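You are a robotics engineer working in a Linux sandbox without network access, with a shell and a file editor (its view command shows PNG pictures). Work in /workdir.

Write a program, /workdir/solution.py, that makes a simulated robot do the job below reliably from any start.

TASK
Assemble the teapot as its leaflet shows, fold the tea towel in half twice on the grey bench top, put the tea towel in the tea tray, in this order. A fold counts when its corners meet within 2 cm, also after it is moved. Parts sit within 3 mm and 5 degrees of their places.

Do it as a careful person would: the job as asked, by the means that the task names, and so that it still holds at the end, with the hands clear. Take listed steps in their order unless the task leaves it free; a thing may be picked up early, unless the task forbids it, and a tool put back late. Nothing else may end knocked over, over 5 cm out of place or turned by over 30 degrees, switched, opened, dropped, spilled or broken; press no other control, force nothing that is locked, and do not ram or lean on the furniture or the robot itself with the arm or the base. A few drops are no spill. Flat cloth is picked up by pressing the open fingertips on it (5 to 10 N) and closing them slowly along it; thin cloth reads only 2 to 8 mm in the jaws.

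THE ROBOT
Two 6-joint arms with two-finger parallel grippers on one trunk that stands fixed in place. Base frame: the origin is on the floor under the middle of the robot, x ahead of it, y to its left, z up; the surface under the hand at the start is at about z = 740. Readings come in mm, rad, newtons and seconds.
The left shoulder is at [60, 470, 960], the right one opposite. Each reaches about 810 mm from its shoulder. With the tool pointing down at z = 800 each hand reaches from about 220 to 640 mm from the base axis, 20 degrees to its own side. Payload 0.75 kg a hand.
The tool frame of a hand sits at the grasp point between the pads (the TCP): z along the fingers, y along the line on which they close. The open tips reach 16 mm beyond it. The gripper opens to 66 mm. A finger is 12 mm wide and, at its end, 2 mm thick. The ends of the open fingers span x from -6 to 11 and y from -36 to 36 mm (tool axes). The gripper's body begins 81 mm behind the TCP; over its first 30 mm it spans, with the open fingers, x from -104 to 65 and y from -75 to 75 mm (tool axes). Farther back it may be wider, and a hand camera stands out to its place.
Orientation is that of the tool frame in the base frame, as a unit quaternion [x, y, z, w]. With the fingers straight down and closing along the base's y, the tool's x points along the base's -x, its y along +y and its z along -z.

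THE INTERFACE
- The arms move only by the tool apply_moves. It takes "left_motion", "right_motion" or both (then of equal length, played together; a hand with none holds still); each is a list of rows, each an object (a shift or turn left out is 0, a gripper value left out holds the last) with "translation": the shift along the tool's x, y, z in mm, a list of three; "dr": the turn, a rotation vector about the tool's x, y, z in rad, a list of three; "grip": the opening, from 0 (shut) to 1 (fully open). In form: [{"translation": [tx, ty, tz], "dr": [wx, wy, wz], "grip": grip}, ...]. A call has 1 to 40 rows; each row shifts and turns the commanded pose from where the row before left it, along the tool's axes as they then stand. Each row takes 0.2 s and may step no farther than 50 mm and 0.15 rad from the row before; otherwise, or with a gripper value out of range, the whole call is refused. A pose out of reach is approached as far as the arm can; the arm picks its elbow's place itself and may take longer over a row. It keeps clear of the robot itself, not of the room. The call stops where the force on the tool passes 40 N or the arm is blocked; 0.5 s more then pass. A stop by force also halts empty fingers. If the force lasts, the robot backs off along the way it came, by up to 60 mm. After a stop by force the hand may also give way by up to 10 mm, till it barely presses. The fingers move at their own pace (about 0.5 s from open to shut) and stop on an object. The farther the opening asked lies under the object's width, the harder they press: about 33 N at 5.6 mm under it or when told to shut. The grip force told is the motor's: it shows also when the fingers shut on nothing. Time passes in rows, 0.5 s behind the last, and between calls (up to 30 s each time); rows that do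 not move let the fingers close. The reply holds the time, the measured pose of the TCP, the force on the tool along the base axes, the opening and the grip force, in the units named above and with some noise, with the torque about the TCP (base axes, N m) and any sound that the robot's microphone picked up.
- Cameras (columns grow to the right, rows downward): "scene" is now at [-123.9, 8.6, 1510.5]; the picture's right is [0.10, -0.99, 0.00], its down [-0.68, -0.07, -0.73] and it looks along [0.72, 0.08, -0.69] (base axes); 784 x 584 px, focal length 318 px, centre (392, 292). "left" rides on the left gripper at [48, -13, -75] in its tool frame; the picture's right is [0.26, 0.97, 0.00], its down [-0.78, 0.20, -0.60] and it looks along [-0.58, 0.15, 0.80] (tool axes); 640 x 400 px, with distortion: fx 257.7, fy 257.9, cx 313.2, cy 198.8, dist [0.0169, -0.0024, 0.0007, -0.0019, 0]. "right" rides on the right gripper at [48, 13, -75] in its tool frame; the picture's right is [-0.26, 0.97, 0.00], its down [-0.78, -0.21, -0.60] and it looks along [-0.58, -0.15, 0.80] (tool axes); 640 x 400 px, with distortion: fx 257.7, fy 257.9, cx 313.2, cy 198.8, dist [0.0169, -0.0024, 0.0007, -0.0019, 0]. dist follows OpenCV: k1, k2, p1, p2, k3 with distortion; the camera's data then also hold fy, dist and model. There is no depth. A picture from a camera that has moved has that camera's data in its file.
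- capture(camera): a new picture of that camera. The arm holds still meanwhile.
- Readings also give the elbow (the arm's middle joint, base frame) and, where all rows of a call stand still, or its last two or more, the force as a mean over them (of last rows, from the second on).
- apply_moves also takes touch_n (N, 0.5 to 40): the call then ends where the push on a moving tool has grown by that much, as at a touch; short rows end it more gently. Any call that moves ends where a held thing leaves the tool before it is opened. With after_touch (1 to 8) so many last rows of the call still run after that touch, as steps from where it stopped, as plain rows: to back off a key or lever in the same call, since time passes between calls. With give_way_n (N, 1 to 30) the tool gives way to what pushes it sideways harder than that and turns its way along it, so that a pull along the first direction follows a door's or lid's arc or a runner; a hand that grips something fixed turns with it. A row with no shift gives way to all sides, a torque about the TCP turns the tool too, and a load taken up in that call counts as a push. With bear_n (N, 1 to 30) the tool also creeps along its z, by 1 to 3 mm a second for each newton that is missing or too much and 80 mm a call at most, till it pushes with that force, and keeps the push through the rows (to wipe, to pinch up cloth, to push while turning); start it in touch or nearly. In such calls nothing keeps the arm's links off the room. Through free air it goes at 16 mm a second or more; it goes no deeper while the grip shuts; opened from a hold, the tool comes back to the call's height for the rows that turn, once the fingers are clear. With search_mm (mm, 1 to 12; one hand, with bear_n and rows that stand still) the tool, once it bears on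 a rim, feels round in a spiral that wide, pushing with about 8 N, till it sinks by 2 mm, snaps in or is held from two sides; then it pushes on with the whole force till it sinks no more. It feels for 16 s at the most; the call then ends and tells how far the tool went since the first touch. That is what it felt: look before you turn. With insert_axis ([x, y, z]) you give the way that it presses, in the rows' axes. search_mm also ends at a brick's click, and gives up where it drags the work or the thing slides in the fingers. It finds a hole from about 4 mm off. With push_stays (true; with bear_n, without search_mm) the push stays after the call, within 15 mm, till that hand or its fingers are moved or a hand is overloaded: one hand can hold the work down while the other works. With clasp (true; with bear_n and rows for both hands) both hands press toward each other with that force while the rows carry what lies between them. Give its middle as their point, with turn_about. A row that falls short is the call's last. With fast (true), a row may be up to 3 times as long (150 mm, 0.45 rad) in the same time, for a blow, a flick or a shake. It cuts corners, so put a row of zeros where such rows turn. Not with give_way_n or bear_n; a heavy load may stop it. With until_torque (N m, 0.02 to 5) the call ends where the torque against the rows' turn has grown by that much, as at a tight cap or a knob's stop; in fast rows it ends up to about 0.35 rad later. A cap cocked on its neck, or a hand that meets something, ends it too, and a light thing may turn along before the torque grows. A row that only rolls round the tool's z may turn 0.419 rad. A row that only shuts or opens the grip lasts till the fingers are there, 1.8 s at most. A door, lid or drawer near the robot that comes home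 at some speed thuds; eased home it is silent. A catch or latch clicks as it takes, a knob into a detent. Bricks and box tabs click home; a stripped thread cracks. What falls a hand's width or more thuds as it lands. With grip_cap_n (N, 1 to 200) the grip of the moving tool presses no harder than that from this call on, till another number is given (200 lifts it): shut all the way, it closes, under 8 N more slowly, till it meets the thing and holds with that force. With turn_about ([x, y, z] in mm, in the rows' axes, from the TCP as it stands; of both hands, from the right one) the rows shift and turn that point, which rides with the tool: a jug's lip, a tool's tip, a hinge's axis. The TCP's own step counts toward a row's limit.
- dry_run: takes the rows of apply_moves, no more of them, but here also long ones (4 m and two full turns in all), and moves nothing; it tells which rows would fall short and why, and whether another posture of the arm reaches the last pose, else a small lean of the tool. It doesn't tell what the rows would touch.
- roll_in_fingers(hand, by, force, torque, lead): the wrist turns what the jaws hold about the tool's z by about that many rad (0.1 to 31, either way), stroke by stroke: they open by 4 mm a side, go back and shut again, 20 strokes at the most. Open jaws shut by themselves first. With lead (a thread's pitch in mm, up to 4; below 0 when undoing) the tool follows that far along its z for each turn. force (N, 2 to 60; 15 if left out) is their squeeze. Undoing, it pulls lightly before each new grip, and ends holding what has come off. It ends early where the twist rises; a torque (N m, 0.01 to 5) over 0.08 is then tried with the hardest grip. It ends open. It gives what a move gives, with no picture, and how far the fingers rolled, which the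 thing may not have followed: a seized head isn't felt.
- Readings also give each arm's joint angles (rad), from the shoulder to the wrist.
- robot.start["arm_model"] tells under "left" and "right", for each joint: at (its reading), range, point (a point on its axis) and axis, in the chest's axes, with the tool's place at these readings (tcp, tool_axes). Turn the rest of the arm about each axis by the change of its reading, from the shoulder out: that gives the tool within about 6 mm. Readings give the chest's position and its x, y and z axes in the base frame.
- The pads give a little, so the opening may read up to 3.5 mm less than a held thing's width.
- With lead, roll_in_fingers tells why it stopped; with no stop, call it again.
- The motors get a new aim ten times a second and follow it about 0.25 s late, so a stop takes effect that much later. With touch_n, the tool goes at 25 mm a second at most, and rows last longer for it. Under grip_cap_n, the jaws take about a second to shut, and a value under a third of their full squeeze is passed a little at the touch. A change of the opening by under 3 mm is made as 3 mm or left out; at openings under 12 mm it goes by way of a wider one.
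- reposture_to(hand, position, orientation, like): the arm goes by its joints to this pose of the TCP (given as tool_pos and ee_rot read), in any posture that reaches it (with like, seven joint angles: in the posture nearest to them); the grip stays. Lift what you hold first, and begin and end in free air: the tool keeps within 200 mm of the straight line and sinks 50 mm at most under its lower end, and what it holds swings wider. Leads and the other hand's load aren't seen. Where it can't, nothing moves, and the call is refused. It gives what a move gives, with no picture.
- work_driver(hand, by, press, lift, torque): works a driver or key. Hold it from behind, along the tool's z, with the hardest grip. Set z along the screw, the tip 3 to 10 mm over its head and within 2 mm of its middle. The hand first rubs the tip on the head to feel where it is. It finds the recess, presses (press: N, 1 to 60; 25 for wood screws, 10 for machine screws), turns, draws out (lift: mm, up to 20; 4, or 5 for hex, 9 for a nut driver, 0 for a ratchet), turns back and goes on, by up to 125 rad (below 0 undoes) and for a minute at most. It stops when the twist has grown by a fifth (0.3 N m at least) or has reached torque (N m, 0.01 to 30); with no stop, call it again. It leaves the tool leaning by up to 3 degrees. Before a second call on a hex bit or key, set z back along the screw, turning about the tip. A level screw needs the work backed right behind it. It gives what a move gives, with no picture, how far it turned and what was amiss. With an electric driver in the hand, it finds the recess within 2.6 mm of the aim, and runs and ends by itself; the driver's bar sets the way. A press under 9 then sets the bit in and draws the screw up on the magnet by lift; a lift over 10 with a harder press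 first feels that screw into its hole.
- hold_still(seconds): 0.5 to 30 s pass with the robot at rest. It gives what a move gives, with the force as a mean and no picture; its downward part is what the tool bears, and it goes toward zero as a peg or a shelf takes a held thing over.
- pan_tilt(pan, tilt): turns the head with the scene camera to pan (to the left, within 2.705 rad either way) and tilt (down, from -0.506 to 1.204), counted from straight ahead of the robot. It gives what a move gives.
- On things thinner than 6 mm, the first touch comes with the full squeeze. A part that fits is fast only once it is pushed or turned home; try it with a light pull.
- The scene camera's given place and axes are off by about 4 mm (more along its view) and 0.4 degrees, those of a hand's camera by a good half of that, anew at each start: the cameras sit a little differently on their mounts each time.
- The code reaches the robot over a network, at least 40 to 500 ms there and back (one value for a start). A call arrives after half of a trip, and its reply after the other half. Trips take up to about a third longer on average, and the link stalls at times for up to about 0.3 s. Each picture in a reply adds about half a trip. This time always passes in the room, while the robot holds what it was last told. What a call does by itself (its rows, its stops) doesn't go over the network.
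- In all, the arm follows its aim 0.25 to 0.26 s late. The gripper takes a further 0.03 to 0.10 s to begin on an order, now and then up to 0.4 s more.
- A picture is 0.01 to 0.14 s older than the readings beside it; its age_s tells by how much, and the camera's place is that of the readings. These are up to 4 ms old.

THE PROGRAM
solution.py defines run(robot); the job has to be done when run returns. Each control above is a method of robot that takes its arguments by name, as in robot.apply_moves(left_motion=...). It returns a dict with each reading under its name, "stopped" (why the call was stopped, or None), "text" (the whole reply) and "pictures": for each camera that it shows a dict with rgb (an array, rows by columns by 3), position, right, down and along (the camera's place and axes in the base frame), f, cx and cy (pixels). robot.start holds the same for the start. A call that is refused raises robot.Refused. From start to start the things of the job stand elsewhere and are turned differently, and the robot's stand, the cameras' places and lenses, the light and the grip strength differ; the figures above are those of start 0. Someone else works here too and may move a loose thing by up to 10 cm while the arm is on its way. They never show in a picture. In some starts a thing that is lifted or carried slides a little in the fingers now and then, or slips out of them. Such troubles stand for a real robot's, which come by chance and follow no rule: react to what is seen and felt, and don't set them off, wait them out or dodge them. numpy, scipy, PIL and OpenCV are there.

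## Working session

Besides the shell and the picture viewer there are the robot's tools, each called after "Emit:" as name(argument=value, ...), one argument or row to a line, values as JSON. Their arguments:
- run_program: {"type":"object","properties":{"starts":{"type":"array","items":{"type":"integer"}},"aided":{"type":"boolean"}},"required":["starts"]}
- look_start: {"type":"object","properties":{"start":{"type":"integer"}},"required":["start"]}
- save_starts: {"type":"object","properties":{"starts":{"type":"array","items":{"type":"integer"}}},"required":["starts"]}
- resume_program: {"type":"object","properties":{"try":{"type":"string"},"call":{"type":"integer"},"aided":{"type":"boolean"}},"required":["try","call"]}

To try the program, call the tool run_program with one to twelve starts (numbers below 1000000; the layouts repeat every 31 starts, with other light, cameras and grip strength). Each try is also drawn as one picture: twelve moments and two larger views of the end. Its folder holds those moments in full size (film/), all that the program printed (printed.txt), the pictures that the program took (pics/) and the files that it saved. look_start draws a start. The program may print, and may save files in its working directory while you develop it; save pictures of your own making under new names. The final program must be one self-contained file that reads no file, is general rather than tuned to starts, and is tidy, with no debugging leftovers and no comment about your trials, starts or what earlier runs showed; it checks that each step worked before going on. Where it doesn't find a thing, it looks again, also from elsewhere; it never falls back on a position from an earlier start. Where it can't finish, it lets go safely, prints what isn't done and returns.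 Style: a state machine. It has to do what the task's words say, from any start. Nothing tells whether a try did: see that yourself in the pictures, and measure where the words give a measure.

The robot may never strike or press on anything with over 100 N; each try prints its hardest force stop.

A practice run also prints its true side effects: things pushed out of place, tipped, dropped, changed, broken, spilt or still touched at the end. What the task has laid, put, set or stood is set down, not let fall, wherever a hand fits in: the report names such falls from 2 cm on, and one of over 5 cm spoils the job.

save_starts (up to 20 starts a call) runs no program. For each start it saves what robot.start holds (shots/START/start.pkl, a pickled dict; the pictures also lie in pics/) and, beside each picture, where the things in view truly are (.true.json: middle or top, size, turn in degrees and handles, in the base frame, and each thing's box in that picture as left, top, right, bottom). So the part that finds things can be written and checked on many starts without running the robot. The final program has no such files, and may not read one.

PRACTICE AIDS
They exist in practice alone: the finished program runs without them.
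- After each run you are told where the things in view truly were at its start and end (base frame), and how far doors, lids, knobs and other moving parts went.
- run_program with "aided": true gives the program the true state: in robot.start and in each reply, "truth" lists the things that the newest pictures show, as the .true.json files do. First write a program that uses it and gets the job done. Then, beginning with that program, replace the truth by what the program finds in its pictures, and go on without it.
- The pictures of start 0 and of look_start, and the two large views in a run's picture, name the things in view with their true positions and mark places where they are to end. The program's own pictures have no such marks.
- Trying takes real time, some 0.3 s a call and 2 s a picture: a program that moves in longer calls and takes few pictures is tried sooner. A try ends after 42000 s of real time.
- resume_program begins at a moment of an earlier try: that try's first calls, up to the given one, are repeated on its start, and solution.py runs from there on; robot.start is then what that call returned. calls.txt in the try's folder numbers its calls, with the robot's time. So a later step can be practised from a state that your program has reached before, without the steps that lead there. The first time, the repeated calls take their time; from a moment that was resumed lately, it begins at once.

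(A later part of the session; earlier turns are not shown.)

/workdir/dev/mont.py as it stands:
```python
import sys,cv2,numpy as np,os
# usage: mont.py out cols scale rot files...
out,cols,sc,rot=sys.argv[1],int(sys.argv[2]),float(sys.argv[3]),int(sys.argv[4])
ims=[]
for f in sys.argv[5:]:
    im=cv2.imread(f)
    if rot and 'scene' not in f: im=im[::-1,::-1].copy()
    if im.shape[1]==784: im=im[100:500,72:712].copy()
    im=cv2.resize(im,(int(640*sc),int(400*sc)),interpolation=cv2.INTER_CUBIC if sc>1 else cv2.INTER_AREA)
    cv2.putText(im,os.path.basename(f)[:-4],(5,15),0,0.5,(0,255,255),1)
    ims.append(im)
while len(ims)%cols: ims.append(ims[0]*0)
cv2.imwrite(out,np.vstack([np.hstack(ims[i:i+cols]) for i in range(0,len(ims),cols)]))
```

```bash
cd /workdir && cd runs/097_start1032/pics && python /workdir/dev/mont.py /workdir/dev/t1.png 3 0.9 1 322_right.png 335_right.png 337_right.png 347_left.png 358_left.png 360_left.png 362_left.png 364_left.png 373_left.png; cd /workdir; cat src/50_bench.py | grep -v "#DBG"; cat src/60_grasp.py
```

```text
# ---------------------------------------------------------------- what stands on the bench

RED, WOOD = (-0.21, 0.77, 0.09), (-0.31, 0.34, 0.33)
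TOWEL_SIZE = np.array([282.0, 402.0])
CLOTH = 1.0
TRAY_FLOOR = BENCH + 6
SQUARE = np.array([[-1, -1, 1], [1, -1, 1], [1, 1, 1], [-1, 1, 1]])
TOWEL_SHAPE = SQUARE * [*TOWEL_SIZE / 2, 2]
TRAY_SHAPE = SQUARE * [132, 101, 14]
LEAFLET_SHAPE = np.array([[0, -210, 0], [125, -210, 265], [125, 210, 265], [0, 210, 0]])
# The teapot's handle and spout: distance from its axis toward the handle, and height.
HANDLE = np.array([(68, 68), (80, 70), (93, 62), (95, 45), (90, 30), (75, 24)])
SPOUT = np.array([(-73, 32), (-81, 50), (-88, 68), (-95, 81)])
# Boxes round the hand, each from its lowest to its highest corner; for a finger, y counts outward from its pad.
FINGER_BOXES = np.array([[(-7, 0, 0), (12, 9, 16)], [(-14, 0, -20), (17, 18, 0)], [(-23, 0, -45), (22, 35, -20)],
                         [(-30, 0, -81), (22, 40, -45)]])
BODY_BOXES = np.array([[(-27, -75, -105), (24, 75, -81)], [(-104, -26, -135), (-30, 26, -95)],
                       [(24, -28, -95), (65, 28, -70)], [(-38, -38, -225), (38, 38, -105)]])
FOREARM_RADIUS = 45
DECK = np.mgrid[172:173, -700:701:25, BENCH:870:30].reshape(3, -1).T
# Nearer than this line the robot's deck hides the bench from the scene camera.
SIGHT_LINE = np.mgrid[232:233, -700:701:20, BENCH:BENCH + 1].reshape(3, -1).T


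def likeness(view, colour):
    return np.exp(-(((view.colour - colour) / [0.6, 0.22, 0.16]) ** 2).sum(2))


def along_sides(corners, count):
    shares = ((np.arange(count) + 0.5) / count)[:, None, None]
    return (corners + (np.roll(corners, -1, 0) - corners) * shares).reshape(-1, 3)


def inset(corners, point):
    """How far a point lies inside a convex outline whose corners run anticlockwise."""
    inward = np.cross(UP, unit(np.roll(corners, -1, 0) - corners))
    return ((point - corners) * inward).sum(1).min()


def contrast(view, image, outlines, margin=4):
    """For each rectangle, how much higher the image is just inside than just outside its sides."""
    sides = np.roll(outlines, -1, -2) - outlines
    rim = outlines + np.multiply.outer(np.linspace(0.05, 0.95, 10), sides)
    inward = margin * unit(np.roll(sides, -1, -2))
    steps = view.sample(image, view.project(rim + inward)) - view.sample(image, view.project(rim - inward))
    return np.average(steps, (0, -1), weights=rim[..., 0] > SIGHT_LINE[0, 0])


def fit_rectangle(view, image, shape, nearest, most_turned):
    """The corners of the shape where it has the most contrast on the bench."""
    guesses = np.mgrid[nearest:830:30, -720:721:30, -most_turned:most_turned + 1:10].reshape(3, -1).T
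    for margin in (30, 12, 6, 4):
        outlines = np.array([shape @ rot_z(yaw * DEG).T + [x, y, BENCH] for x, y, yaw in guesses])
        best = contrast(view, image, outlines, margin).argmax()
        guesses = guesses[best] + np.mgrid[-4:5, -4:5, -4:5].reshape(3, -1).T * [1, 1, 0.3] * margin / 4
    return outlines[best]


def handle_bearing(view, foot):
    angles = np.arange(0, 360, 2) * DEG
    match = 0
    for line, colour in ((HANDLE, GREEN), (SPOUT, CREAM)):
        points = np.array([foot + line[:, :1] * direction(angle) + line[:, 1:] * UP for angle in angles])
        beside = ~TEAPOT.hides(points.reshape(-1, 3) - foot + 150 * unit(points.reshape(-1, 3) - view.eye),
                               view.eye - foot).reshape(len(angles), -1)
        match += ((view.sample(likeness(view, colour), view.project(points)) - 0.3) * beside).sum(1)
    return angles[(match + np.roll(match, 1) + np.roll(match, -1)).argmax()]


def surface(part, handle=0.0):
    """Points all over a part, in its own frame."""
    circle = np.array([direction(angle) for angle in np.arange(0, 360, 20) * DEG])
    points = [r * circle + z * UP for r, z in part.section[:part.section[:, 1].argmax() + 1]] + [[part.height * UP]]
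    if part is TEAPOT:
        points += [[(r + 7 * np.sign(r)) * direction(handle) + (z + 7) * UP for r, z in (*HANDLE, *SPOUT)]]
    return np.concatenate(points)


class Bench:
    """Where things were last seen, and how much room they leave."""

    def __init__(self):
        self.feet = {}
        self.fallen = {}    # the axes of a part that lies on its side
        self.handle = 0.0
        self.towel = self.tray = self.leaflet = None

    @property
    def poses(self):
        return {part: (foot, self.fallen.get(part, UPRIGHT)) for part, foot in self.feet.items()}

    def note(self, part, foot, axes):
        self.feet[part] = foot
        self.fallen.pop(part, None)
        if axes[2, 2] < np.cos(FALLEN / 2):
            self.fallen[part] = axes

    def read_flat_things(self, view):
        paper = np.clip(view.colour[..., 0] / 0.25, 0, 1)
        cloth = cv2.morphologyEx(likeness(view, RED), cv2.MORPH_CLOSE, np.ones((15, 15)))
        for name, image, *sought in (("towel", cloth, TOWEL_SHAPE, 250, 85),
                                     ("tray", likeness(view, WOOD), TRAY_SHAPE, 250, 85),
                                     ("leaflet", paper, LEAFLET_SHAPE, 550, 25)):
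            found, known = fit_rectangle(view, image, *sought), getattr(self, name)
            if contrast(view, image, found) > max(0.2, 0 if known is None else contrast(view, image, known)):
                setattr(self, name, found)

    def scan(self, view, part, height=BENCH):
        """The best match for a part with its foot at this height, anywhere but in the leaflet's drawings."""
        cells = np.mgrid[230:880:80, -720:900:100, height:height + 0.5].reshape(3, -1).T
        reaches = (60 * view.focal[0] / np.maximum((cells - view.eye) @ view.axes[:, 2], 300)).astype(int)
        found = [Sighting(view, part, (cell, UPRIGHT)).search(reach)
                 for cell, reach, shown in zip(cells, reaches, view.shows(cells)) if shown]
        hidden = np.array([view.cast(pixel, BENCH) for pixel in view.project(self.leaflet)])
        found = sorted((seen for seen in found if inset(hidden, seen.foot) < 0), key=lambda seen: -seen.merit)
        return max((seen.search(2).refine() for seen in found[:4]), key=lambda seen: seen.merit)

    def find_stray(self, view, earlier, part):
        """Where a lost part may lie: the spot that is neither bare bench nor as it was in an earlier picture."""
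        grid = np.mgrid[200:900:2.5, -600:760:2.5, BENCH:BENCH + 1][..., 0].transpose(1, 2, 0)
        now, then = view.colour_at(grid), earlier.colour_at(grid)
        change = length(now - np.clip(now, cv2.erode(then, np.ones((5, 5))), cv2.dilate(then, np.ones((5, 5)))))
        known = np.zeros(view.clear.shape, np.uint8)
        for points in (self.leaflet, *(foot + surface(other, self.handle)
                                       for other, foot in self.feet.items() if other is not part)):
            cv2.fillConvexPoly(known, cv2.convexHull(view.project(points).astype(np.int32)), 1)
        free = view.sample(cv2.dilate(known, np.ones((7, 7))), view.project(grid)) == 0
        new = np.clip(np.minimum(change, length(now)) / 0.1 - 0.4, 0, 1) * free * view.shows(grid) * earlier.shows(grid)
        _, share, _, spot = cv2.minMaxLoc(cv2.GaussianBlur(new, (0, 0), 10))
        if share < 0.4:
            raise StepFailed(f"the {part.name} is not to be seen")
        return self.on_top(view.cast(view.project(grid[spot[::-1]]), BENCH + 5))

    def on_top(self, point):
        """The point put on the bench, the flat towel or the tray's floor, whichever is there."""
        on_tray, on_towel = (inset(outline, point) > 0 for outline in (self.tray, self.towel))
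        return at_height(point, TRAY_FLOOR if on_tray else BENCH + CLOTH * on_towel)

    def open_spots(self, clearance, *without):
        """Points among the things, on the bare bench or well inside the flat towel, so far from each of them."""
        near = cKDTree(self.obstacles(*without)[:, :2])
        taken = np.array([*self.tray, *self.leaflet, *self.feet.values()])[:, 1]
        grid = np.mgrid[290:620:30, taken.min():taken.max():30, BENCH:BENCH + 1].reshape(3, -1).T
        return [self.on_top(spot) for spot in grid
                if abs(inset(self.towel, spot)) > 45 and inset(self.tray, spot) < 0
                and near.query(spot[:2])[0] > clearance]

    def footprints(self):
        """Points round everything that the towel has to keep away from."""
        circle = np.array([direction(angle) for angle in np.arange(0, 360, 10) * DEG])
        return np.concatenate([SIGHT_LINE, along_sides(self.tray, 15), self.tray, along_sides(self.leaflet, 20),
                               self.leaflet, self.feet[BASE] + (BASE.radius + 2) * circle])

    def obstacles(self, *without):
        low, high = self.leaflet[[0, 3]], self.leaflet[[1, 2]]
        points = [DECK, along_sides(self.tray, 12) + 4 * UP]
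        points += [along_sides(low + (high - low) * share, 15)[::2] for share in np.linspace(0, 1, 12)]
        points += [along_sides(self.leaflet, 15)]
        points += [foot + surface(part, self.handle) @ axes.T
                   for part, (foot, axes) in self.poses.items() if part not in without]
        return np.concatenate(points)


def hand_boxes(opening):
    return np.sort(np.concatenate([*on_fingers(FINGER_BOXES, opening), BODY_BOXES]), axis=1)


def hand_points(pose, opening):
    """Points all over the hand."""
    shares = np.mgrid[0:1:5j, 0:1:7j, 0:1:4j].reshape(3, -1).T
    return pose[0] + np.concatenate([low + (high - low) * shares for low, high in hand_boxes(opening)]) @ pose[1].T


def room(arm, pose, opening, obstacles):
    """The least distance from the hand and forearm to the obstacles."""
    points = (obstacles - pose[0]) @ pose[1]
    gaps = [length(points - np.clip(points, low, high)).min() for low, high in hand_boxes(opening)]
    elbow, wrist = arm.chain(arm.inverse(pose))[:2]
    shares = np.clip((obstacles - elbow) @ (wrist - elbow) / FOREARM ** 2, 0, 1)
    return min(*gaps, length(obstacles - elbow - shares[:, None] * (wrist - elbow)).min() - FOREARM_RADIUS)


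def tool_axes(heading, lean, slant=0.0):
    """The fingers point down, leaning toward the heading and slanting to its right, and close across it."""
    return rot_z(heading) @ rot_y(-lean) @ TOOL_DOWN @ rot([slant, 0, 0])


def route(arm, goal, obstacles, load=None, step=30.0):
    """A path to the goal that rises only as far as needed. load: points of a held thing, in the tool frame."""
    near = cKDTree(obstacles)

    def free(pose):
        return (room(arm, pose, arm.opening, obstacles) > 18
                and (load is None or near.query(pose[0] + load @ pose[1].T)[0].min() > 15))

    line = arm.line(goal, step)
    line = [arm.pose] + (arm.sweep(goal, len(line)) if any(map(arm.cramped, line)) else line)
    lifts = np.array([next((lift for lift in range(0, 300, 15) if free(raised(pose, lift))), 300) for pose in line])
    lifts = np.minimum(np.maximum.accumulate(lifts), np.maximum.accumulate(lifts[::-1])[::-1])
    lifts = np.max([lifts, np.append(lifts[1:], 0), np.append(0, lifts[:-1])], axis=0)
    path = line[:1]
    for pose in [*map(raised, line, lifts), goal]:
        if len(path) == 1 or not all(map(np.allclose, pose, path[-1])):
            path += arm.line(pose, 1.4 * step, path[-1])
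    return path[1:]
# ---------------------------------------------------------------- holding the parts

# tips: height of the fingertips' lower corners on the part; aside: their distance from its axis;
# width: what they close on; gap: their opening beforehand; squeeze: their force in N;
# seat: height of its foot in the finished teapot; depth: how far it sinks in there; socket: the part that takes it.
Fit = namedtuple("Fit", "tips aside width gap squeeze seat depth socket")
FITS = {DISH: Fit(2.0, 0, 48.0, 64, 25, 6.0, 5, BASE),
        TEALIGHT: Fit(4.0, 0, 38.0, 54, 20, 10.0, 9, DISH),
        RING: Fit(27.0, 47.3, 3.4, 26, 25, 6.0, 7, BASE),
        TEAPOT: Fit(81.0, 0, 57.8, 66, 200, 45.0, 6, RING),
        STRAINER: Fit(53.0, 0, 58.0, 66, 20, 82.0, 55, TEAPOT),
        LID: Fit(16.0, 0, 17.4, 40, 20, 141.0, 8, STRAINER)}
LEANS = np.array([*range(0, 51, 5), 53, 56, 59, 62]) * DEG


def grasp_pose(arm, part, foot, axes):
    fit = FITS[part]
    return tips_at(foot + (fit.tips + 6 * abs(axes[2, 0])) * UP + arm.sign * fit.aside * axes[:, 1], axes)


def collar_grasp(pose, axes):
    """The hand's pose with its jaws round the collar of the strainer, whichever way that lies."""
    return tips_at(pose[0] + 61 * pose[1][:, 2] + 9 * axes[:, 2], axes)


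def on_edge(spot, axes):
    """The pose of the tilted strainer with the edge of its foot on a spot."""
    return spot + STRAINER.section[1, 0] * length(axes[:2, 2]) * UP, axes


def vantage(pose):
    """The pose from which the hand's camera sees well what the hand would hold at the given pose."""
    point, axes = pose
    return point + at_height(-45 * axes[:, 2], 50) + 20 * unit(at_height(axes[:, 0], 0)), axes


def hold_cost(arm, part, pose, obstacles):
    """How awkward it is to hold a part in this pose; infinite if it will not do."""
    poses = pose, vantage(pose), raised(pose, FITS[part].depth + 20)
    body, fingers = (pose[0][2] - BENCH + (boxes * pose[1][2]).min(1).sum(1).min()
                     for boxes in (BODY_BOXES, hand_boxes(FITS[part].gap)))
    if body < 5 or fingers < -2 or not all(arm.reaches(each, margin=0.5) for each in poses):
        return np.inf
    gap = min(room(arm, each, FITS[part].gap, obstacles) for each in poses[:2])
    return 3 * max(20 - gap, 0) + 60 * (not all(map(arm.reaches, poses))) if gap > 4 else np.inf


def best_hold(arm, part, foot, lean, obstacles, headings=None, favourite=None):
    """The cost of the handiest hold on an upright part at a place, and its tool axes."""
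    straight = bearing(foot - arm.shoulder) if favourite is None else favourite
    best = np.inf, None
    for heading in straight + np.arange(-135, 136, 15) * DEG if headings is None else headings:
        pose = grasp_pose(arm, part, foot, tool_axes(heading, lean))
        cost = (abs(lean) + 0.2 * abs(wrap(heading - straight))) / DEG + hold_cost(arm, part, pose, obstacles)
        if cost < best[0]:
            best = cost, pose[1]
    return best
```

View /workdir/dev/t1.png

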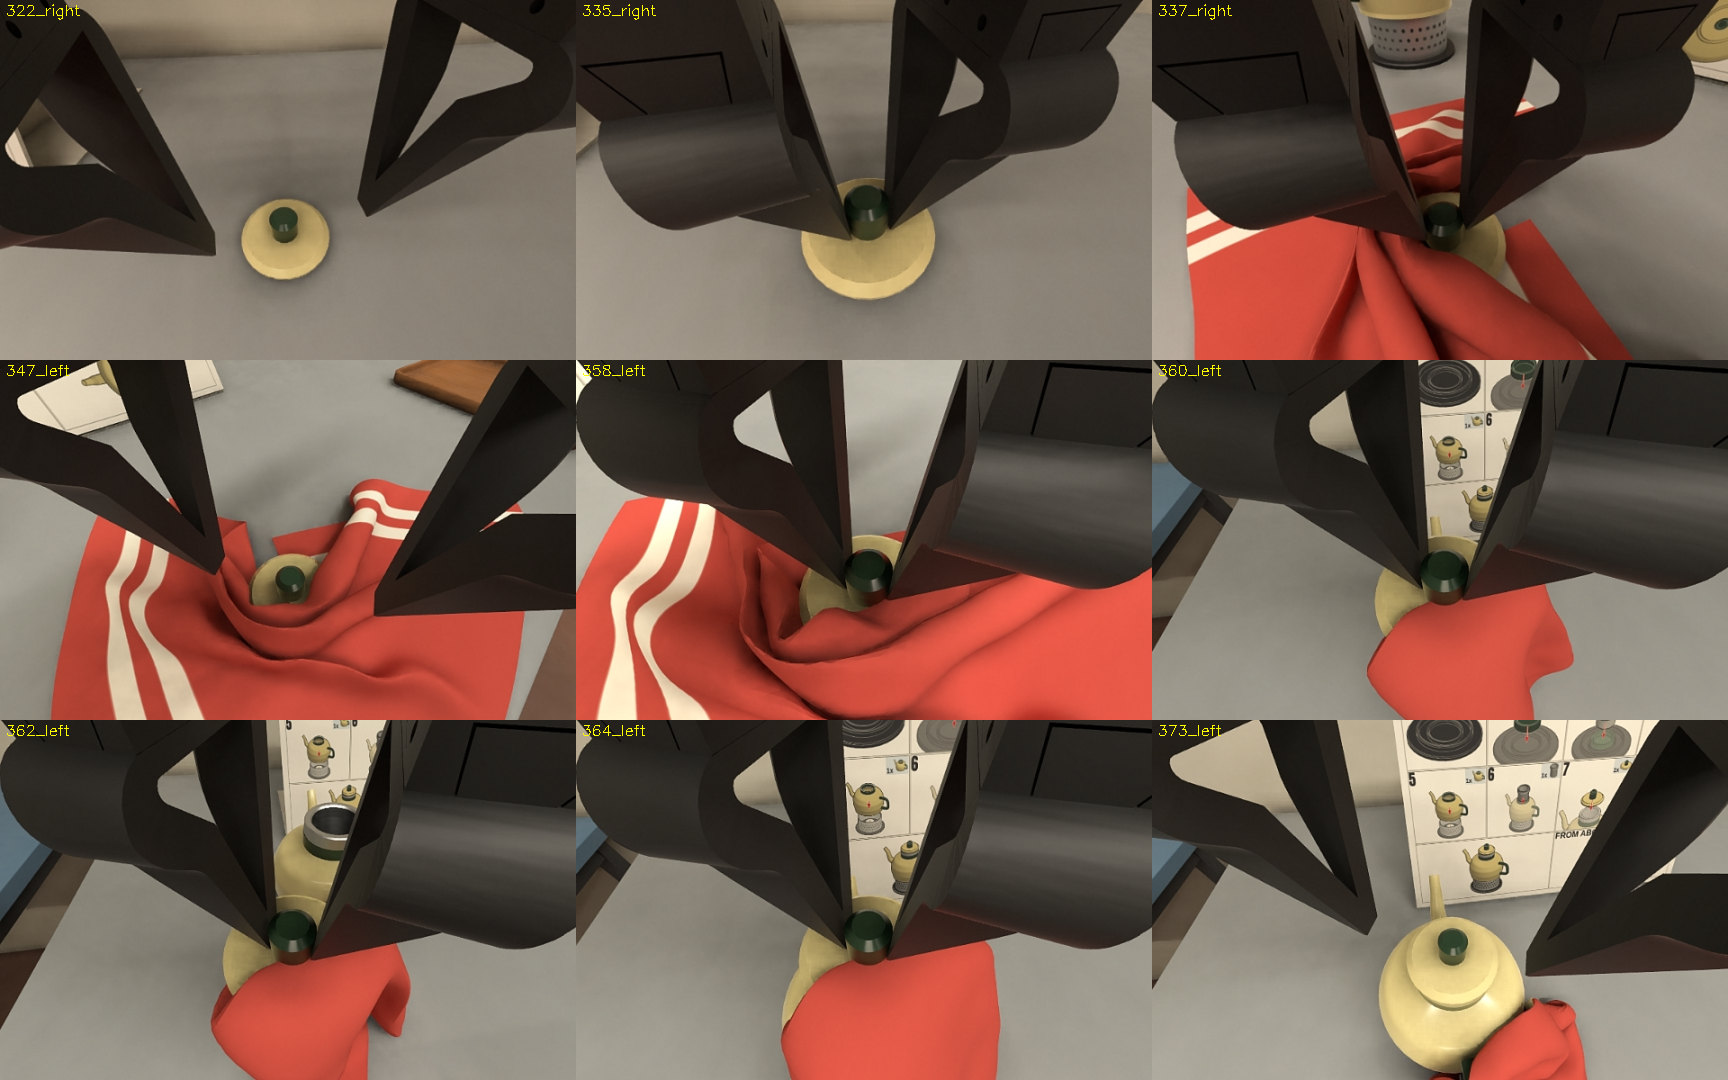

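```bash
cd /workdir && cat src/30_parts.py | grep -v "#DBG"
```

```text
# ---------------------------------------------------------------- the teapot's parts

class Part:
    """A round part, given by its section (radius, height) and recognised by outline and colour.

    creases: corners of the section that show as lines even where they are no silhouette.
    patches: circles (radius, height) on it, each with its colour against the bench.
    """

    def __init__(self, name, section, creases, patches):
        self.name, self.creases, self.patches = name, creases, patches
        self.section = np.array(section, float)
        self.radius, self.height = self.section.max(0)
        solid = np.zeros((420, 280), np.uint8)
        cv2.fillPoly(solid, [np.rint((self.section + [0, 2]) * 4).astype(np.int32)], 1)
        self.solid = cv2.erode(solid, np.ones((3, 3))) > 0

    def hides(self, points, eye):
        """Which of the points the part hides from the eye, all in its own frame."""
        rays = unit(eye - points)
        first = np.maximum(((UP * self.height / 2 - points) * rays).sum(1) - 70, 1.2)
        spots = points[:, None] + rays[:, None] * (first[:, None] + np.arange(140))[..., None]
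        return self.solid[np.clip(spots[..., 2] * 4 + 8.5, 0, 419).astype(int),
                          np.minimum(length(spots[..., :2]) * 4 + 0.5, 279).astype(int)].any(1)

    def outline(self, eye, step):
        """Points on the lines that show from the eye, and points just ahead of them on those lines."""
        far = length(eye[:2]) + 1e-6
        sides = np.roll(self.section, -1, 0) - self.section
        found = []
        for index, (r, z) in enumerate(self.section):
            (dr0, dz0), (dr, dz) = sides[index - 1], sides[index]
            if r == 0:
                continue
            angles = np.linspace(-np.pi, np.pi, int(2 * np.pi * r / step) + 4, endpoint=False)
            below, above = [b * (far * np.cos(angles) - r) > a * (eye[2] - z) for a, b in ((dr0, dz0), (dr, dz))]
            shown = (below != above) & (dr0 * dz > dz0 * dr) | below & above & (index in self.creases)
            found += [[(r, z, angle), (r, z, angle + 0.01)] for angle in angles[shown]]
            cosine = (r + dr / dz * (eye[2] - z)) / far if dz > 0 else 1
            count = int(np.hypot(dr, dz) / step + 0.5) if abs(cosine) < 0.95 else 0
            found += [[(r + dr * t, z + dz * t, sign * np.arccos(cosine)) for t in np.add(k, (0.5, 0.6)) / count]
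                      for k in range(count) for sign in (1, -1)]
        r, z, angle = np.array(found).T
        points, ahead = np.stack([r * np.cos(angle + bearing(eye)), r * np.sin(angle + bearing(eye)), z], -1)
        shown = ~self.hides(points, eye)
        return points[shown], ahead[shown]

    def swatches(self, eye):
        """Visible points on the patches, and their colours."""
        circle = np.array([direction(angle) for angle in np.arange(12) * 30 * DEG])
        points = np.concatenate([r * circle + z * UP for r, z, _ in self.patches])
        colours = np.repeat([colour for _, _, colour in self.patches], len(circle), axis=0)
        shown = ~self.hides(points, eye)
        return points[shown], colours[shown]


BLACK, WHITE, GREEN, CREAM = (-0.87, 0.02, 0.0), (0.38, 0.02, 0.04), (-0.83, -0.22, 0.19), (0.19, 0.07, 0.26)
STEEL = -0.35, np.nan, -0.01    # It mirrors the towel, so its redness tells nothing.
BASE = Part("warmer base",
            [(0, 0), (59.9, 0), (59.9, 4.5), (58.4, 6), (45, 6), (45, 11.5), (43.5, 13), (41, 13), (41, 6), (28, 6),
             (28, 11), (26, 11), (24.6, 9.5), (24.6, 6), (0, 6)],
            [6, 7, 10, 11], [(55, 6, BLACK), (34, 6, BLACK)])
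DISH = Part("candle dish", [(0, 0), (23.9, 0), (23.9, 13), (21.1, 13), (19.6, 11.5), (19.6, 4), (0, 4)],
            [2, 4, 5], [(22.5, 13, GREEN), (12, 4, GREEN)])
TEALIGHT = Part("tealight", [(0, 0), (19, 0), (18.5, 16), (0, 16)], [2], [(11, 16, WHITE)])
RING = Part("warmer ring", [(45.6, 1.5), (47, 0), (48.9, 0), (48.9, 45), (47.1, 45), (45.6, 43.5)],
            [3, 5], [(49, 22, STEEL), (45.5, 30, STEEL)])
TEAPOT = Part("teapot",
              [(0, 0), (45, 0), (45, 6), (51.4, 6), (60.3, 22.9), (61.4, 39.5), (60.8, 50.6), (53.2, 67.5),
               (40, 75.4), (28.9, 80.2), (28.9, 92), (25.9, 92), (25.9, 78.2), (50, 50), (40, 10), (0, 10)],
              [9], [(47, 71.5, CREAM), (57, 60, CREAM)])
STRAINER = Part("strainer",
                [(0, 0), (24.4, 0), (24.4, 55.7), (29, 55.7), (29, 66), (28, 67), (22.4, 67), (21, 65.5), (21, 3),
                 (0, 3)],
                [4, 7], [(24.4, 25, STEEL), (21, 50, BLACK), (29, 61, STEEL)])
LID = Part("lid",
           [(0, 0), (19, 0), (19, 8), (29.8, 8), (29.8, 10), (25.7, 14), (8.7, 14), (8.7, 28.6), (5.4, 32), (0, 32)],
           [6], [(20, 14, CREAM), (4, 32, GREEN)])
PARTS = [BASE, DISH, TEALIGHT, RING, TEAPOT, STRAINER, LID]
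UPRIGHT = np.eye(3)
FALLEN = 85.3 * DEG     # the strainer's tilt when it lies on its side
GOOD_MATCH, FAIR_MATCH = 0.42, 0.27


class Sighting:
    """A part's pose as one picture shows it. screens holds the poses of parts that may hide it."""

    def __init__(self, view, part, pose, screens=None):
        self.view, self.part, self.screens = view, part, screens or {}
        self.eye, self.camera_axes = view.eye, view.axes
        self.foot, self.axes = pose
        self.merit = self.share = 0.0

    @property
    def distance(self):
        return length(self.view.eye - self.foot)

    @property
    def middle(self):
        return self.foot + self.axes[:, 2] * self.part.height / 2

    @property
    def tilt(self):
        return np.arccos(min(self.axes[2, 2], 1))

    def unscreened(self, points):
        shown = np.ones(len(points), bool)
        for part, (foot, axes) in self.screens.items():
            if part is not self.part:
                shown &= ~part.hides((points - foot) @ axes, (self.view.eye - foot) @ axes)
        return shown

    def lines(self):
        """The outline's points, their pixels and the normals there."""
        step = max(2 * self.distance / self.view.focal[0], self.part.radius / 12)
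        outline = self.part.outline((self.view.eye - self.foot) @ self.axes, step)
        points, ahead = self.foot + np.array(outline) @ self.axes.T
        shown = self.unscreened(points)
        pixels = self.view.project(points[shown])
        return points[shown], pixels, normals_of(pixels, self.view.project(ahead[shown]))

    def search(self, reach):
        """Slide the part to where outline and colours match best, within so many pixels."""
        view = self.view
        points, pixels, normals = self.lines()
        swatches, colours = self.part.swatches((view.eye - self.foot) @ self.axes)
        swatches = self.foot + swatches @ self.axes.T
        shown = self.unscreened(swatches)
        if len(points) < 10 or not shown.any():
            self.merit = self.share = 0.0
            return self
        shifts = np.mgrid[-reach:reach + 1, -reach:reach + 1].reshape(2, -1, 1).transpose(1, 2, 0)

        def mean_in_view(values, spots):
            clear = view.sample(view.clear, spots)
            return (values * clear).mean(1) / np.maximum(clear.mean(1), 0.45)

        match = view.sample(view.grain, pixels + shifts) * (normals @ [1, -1j]) ** 2
        spots = view.project(swatches[shown]) + shifts
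        spread = [0.7, 0.22, 0.22] if view.arm else [0.4, 0.13, 0.13]
        misfit = length(np.nan_to_num(view.sample(view.colour, spots) - colours[shown]) / spread)
        merit = mean_in_view(match.real, pixels + shifts) * np.sqrt(mean_in_view(1 / (1 + misfit ** 2), spots))
        best = merit.argmax()
        self.merit, self.share = merit[best], view.sample(view.clear, pixels + shifts[best]).mean()
        if self.merit > 0 and reach:
            middle = points.mean(0)
            self.foot = self.foot + view.cast(view.project(middle) + shifts[best], middle[2]) - middle
        return self

    def refine(self, rise=0.3, tip=0.2 * DEG):
        """Fit the outline to the edges. rise and tip: how far height and tilt may be off."""
        view = self.view
        stiffness = np.diag(1 / np.array([20, 20, rise, tip, tip]) ** 2)
        total = np.zeros(5)
        for reach in (4, 3, 3, 2, 2) if self.distance < 300 else (3, 2, 2, 2):
            points, pixels, normals = self.lines()
            clear = view.sample(view.clear, pixels)
            if clear.sum() < 10:
                break
            gaps, weights = view.nearest_edges(pixels, normals, reach)
            weights *= clear * 10 / clear.sum() / (1 + (3 * gaps / reach) ** 2)
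            pivot = self.middle
            motions = [*np.eye(3), *(np.cross(axis, points - pivot) for axis in self.axes.T[:2])]
            slopes = np.array([((view.project(points + motion / 1000) - pixels) * normals).sum(1) * 1000
                               for motion in motions])
            step = np.linalg.solve(slopes * weights @ slopes.T + stiffness, slopes * weights @ gaps - stiffness @ total)
            total += step
            turn = rot(self.axes[:, :2] @ step[3:])
            self.foot, self.axes = pivot + step[:3] + turn @ (self.foot - pivot), turn @ self.axes
        return self.search(0)

    def crispness(self):
        """The merit, weighed by how exactly the outline lies on edges."""
        _, pixels, normals = self.lines()
        clear = self.view.sample(self.view.clear, pixels)
        if clear.sum() < 10:
            return 0.0
        gaps, weights = self.view.nearest_edges(pixels, normals, 2)
        return self.merit * (weights / (1 + (2 * gaps) ** 2))[clear].mean()


def likeliest(view, part, guesses, reach, stray, screens=None):
    """The best sighting that grows out of these (pose, odds); stray is how far it may move from its guess."""
    def score(pose, odds):
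        seen = Sighting(view, part, pose, screens).search(reach).refine(0.6, 0.5 * DEG)
        return (seen.crispness() + 0.04) * odds / (1 + (length(seen.foot - pose[0]) / stray) ** 2), seen

    scores = [score(*guess) for guess in guesses]
    return max(scores, key=lambda scored: scored[0])[1]


def as_held(view, part, hold, slides, swings):
    """The part in the fingers, which may have slid by so many mm or swung by so many degrees from its hold."""
    tips, axes = tips_of(view.tool), view.tool[1]
    guesses = []
    for slide, swing in product((0, *slides), (0, *swings)):
        swung = axes @ rot_y(swing * DEG)
        pose = tips + swung @ (hold[0] - FINGERTIP) - slide * UP, swung @ hold[1]
        guesses.append((pose, (0.7 if slide else 1) * (0.6 if swing else 1)))
    return likeliest(view, part, guesses, 5, 3.0)


def fallen_poses(middle, count):
    """The strainer lying on its side over a point, in so many directions."""
    turns = [rot_z(2 * np.pi * k / count) @ rot_y(FALLEN) for k in range(count)]
    return [(middle + 27 * UP - STRAINER.height / 2 * axes[:, 2], axes) for axes in turns]
```

```bash
cd /workdir && cat dev/ends.py; python dev/ends.py dev/t1.png runs/097_start102[4-9] runs/097_start103[0345]; for s in 1027 1029; do ls runs/097_start$s/pics | grep png | tail -26 | tr '\n' ' '; echo; done; cat dev/tw3.py
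```

```text
import sys,glob,json,cv2,numpy as np
# ends.py out run... : the last scene pictures of each run, cropped round the towel
rows=[]
for d in sys.argv[2:]:
    fs=sorted(glob.glob(f'runs/{d}/pics/*_scene.png'))[-5:-1];r=[]
    for f in fs:
        im=cv2.imread(f);b,g,rr=im.astype(int).transpose(2,0,1)
        m=((rr>1.9*g)&(rr>110)).astype(np.uint8);m[:150]=0;m[420:]=0
        n,l,st,c=cv2.connectedComponentsWithStats(cv2.morphologyEx(m,cv2.MORPH_CLOSE,np.ones((15,15))));k=1+st[1:,4].argmax();x,y=c[k]
        t=cv2.resize(cv2.getRectSubPix(im,(120,110),(x,y)),(360,330),interpolation=cv2.INTER_LANCZOS4)
        cv2.putText(t,d[-4:]+' '+f[-13:-4],(5,15),0,0.5,(0,255,255),1);r.append(t)
    rows.append(np.hstack(r))
cv2.imwrite(sys.argv[1],np.vstack(rows))
361_left.png 376_left.png 378_left.png 380_left.png 388_left.png 392_scene.png 394_left.png 396_left.png 397_right.png 399_right.png 411_left.png 412_right.png 420_scene.png 436_scene.png 438_left.png 440_left.png 453_right.png 461_right.png 463_right.png 475_scene.png 487_scene.png 489_right.png 491_right.png 506_scene.png 515_scene.png 517_scene.png 
408_left.png 409_right.png 411_right.png 423_left.png 436_scene.png 438_left.png 440_left.png 441_right.png 443_right.png 454_left.png 455_right.png 464_scene.png 478_scene.png 480_left.png 482_left.png 495_right.png 503_right.png 505_right.png 516_scene.png 532_scene.png 543_scene.png 545_right.png 547_right.png 564_scene.png 574_scene.png 576_scene.png 
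import sys,re,glob,numpy as np
# tow: corners relative to the bottom one, in the packet's frame (along, across), frame from the diagonal
DI=np.arctan2(136,-196)
for d in sys.argv[1:]:
    L=open(d+'/log.txt').read().split('\n');on=False;out=[];last=None;ang=None
    for l in L:
        if 'STATE put_in_tray' in l: on=True;pre=last
        m=re.match(r'\[(\d+) \d+\] (see|pinched|lifted|towing|over|towed|loose) .*?TRUE (\[\[.*?\]\]) top (\S+)',l)
        if m:
            c=np.array(eval(m[3]),float);last=c
            if on and np.linalg.norm(c[:,None]-c,axis=2).max()<70:
                t=[np.array(eval(x)) for x in re.findall(r'array\((\[.*?\])\)',l)]
                if t: v=t[-1]-c.mean(0);ang=np.arctan2(v[1],v[0])-DI
                if ang is None: continue
                R=np.array([[np.cos(ang),-np.sin(ang)],[np.sin(ang),np.cos(ang)]])
                f=lambda c:(c[:,:2]-c[1,:2])@R
                if not out: base=f(pre);out.append('pre'+str(base[[0,3,2]].round().astype(int).tolist()).replace(' ','')+' w%s'%re.findall(r'\), (\S+?)\)\]',l)[-1])
                out.append(m[2][:6]+str((f(c)-base)[[0,3,2]].round().astype(int).tolist()).replace(' ','')+('%.0f'%np.degrees(ang%(2*np.pi)) if t else ' =%.0f'%np.linalg.norm(c[:,None]-c,axis=2).max()))
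                if m[2]=='see': on=False
    if out: print(d[5:],*out)Traceback (most recent call last):
  File "/workdir/dev/ends.py", line 12, in <module>
    rows.append(np.hstack(r))
                ~~~~~~~~~^^^
    return _nx.concatenate(arrs, 1, dtype=dtype, casting=casting)
           ~~~~~~~~~~~~~~~^^^^^^^^^^^^^^^^^^^^^^^^^^^^^^^^^^^^^^^
ValueError: need at least one array to concatenate
```

View /workdir/dev/t1.png

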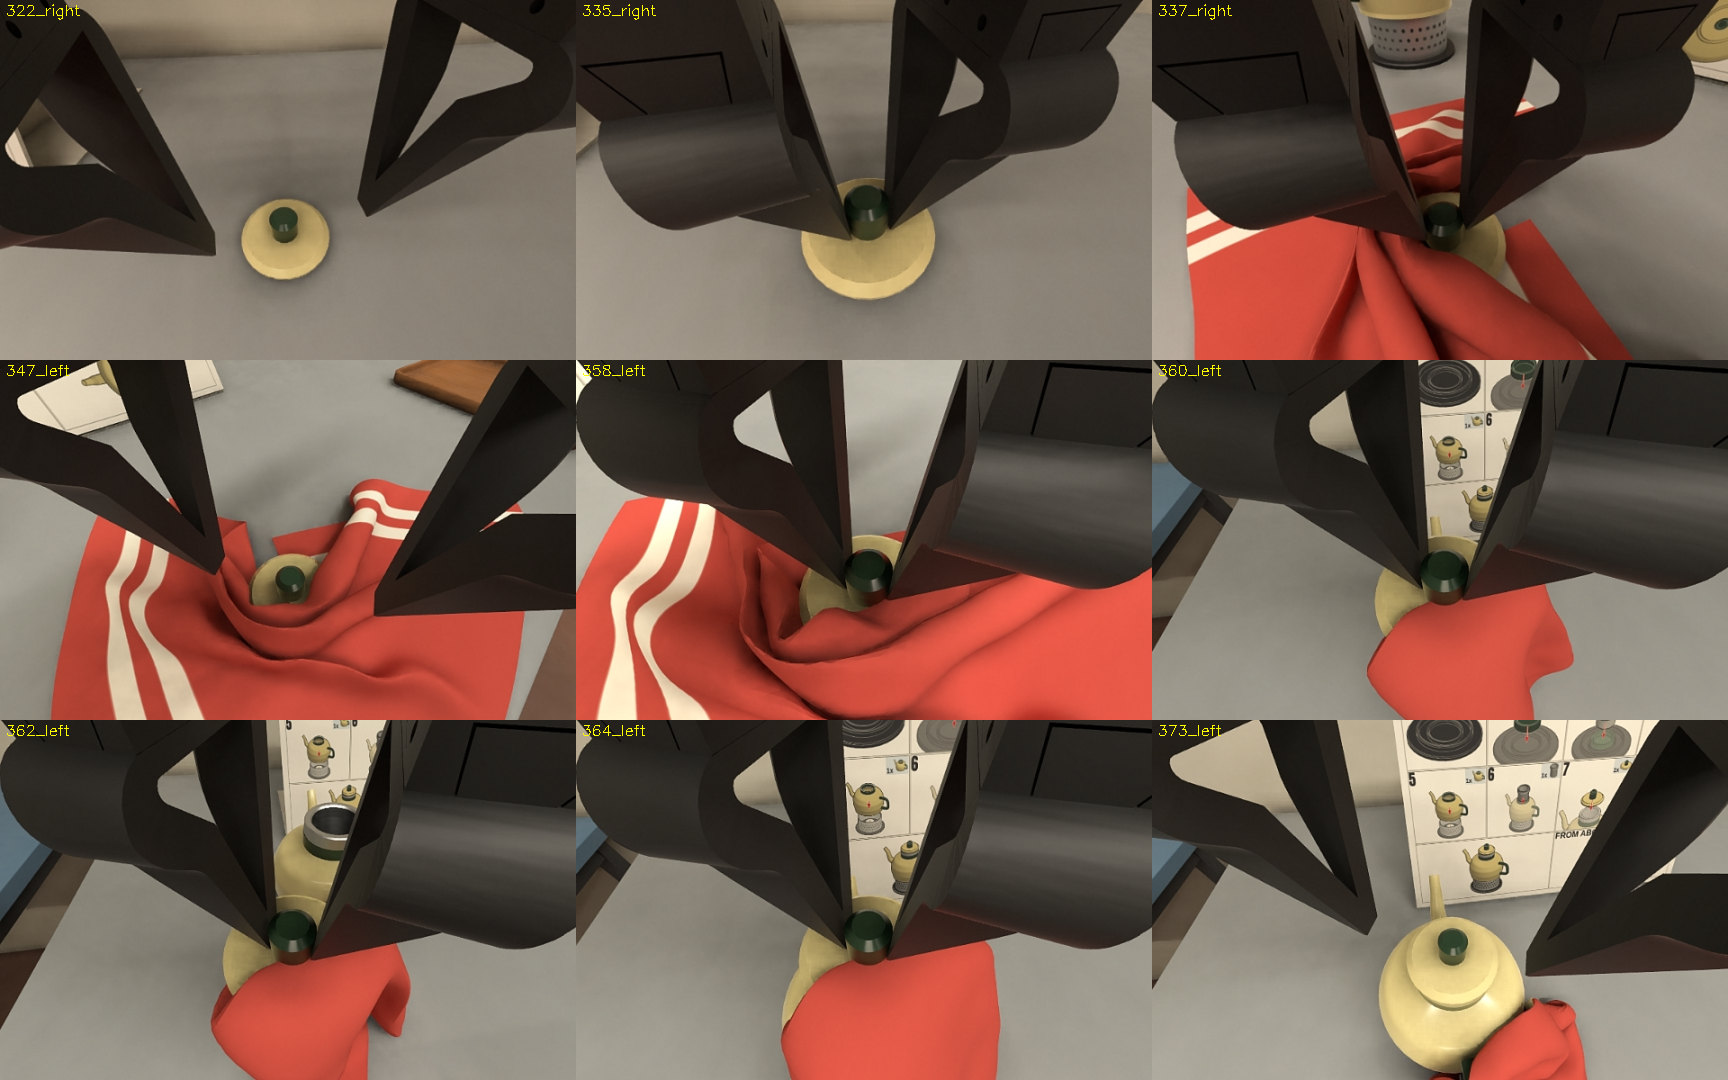

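```bash
cd /workdir && python dev/ends.py dev/t1.png 097_start1024 097_start1033 097_start1027 && cd runs && python ../dev/mont.py ../dev/t2.png 4 0.7 1 097_start1027/pics/{411_left,412_right,453_right,461_right,463_right,489_right,491_right}.png 097_start1029/pics/{408_left,411_right,423_left,436_scene,454_left}.png
```

```text
(no output)
```

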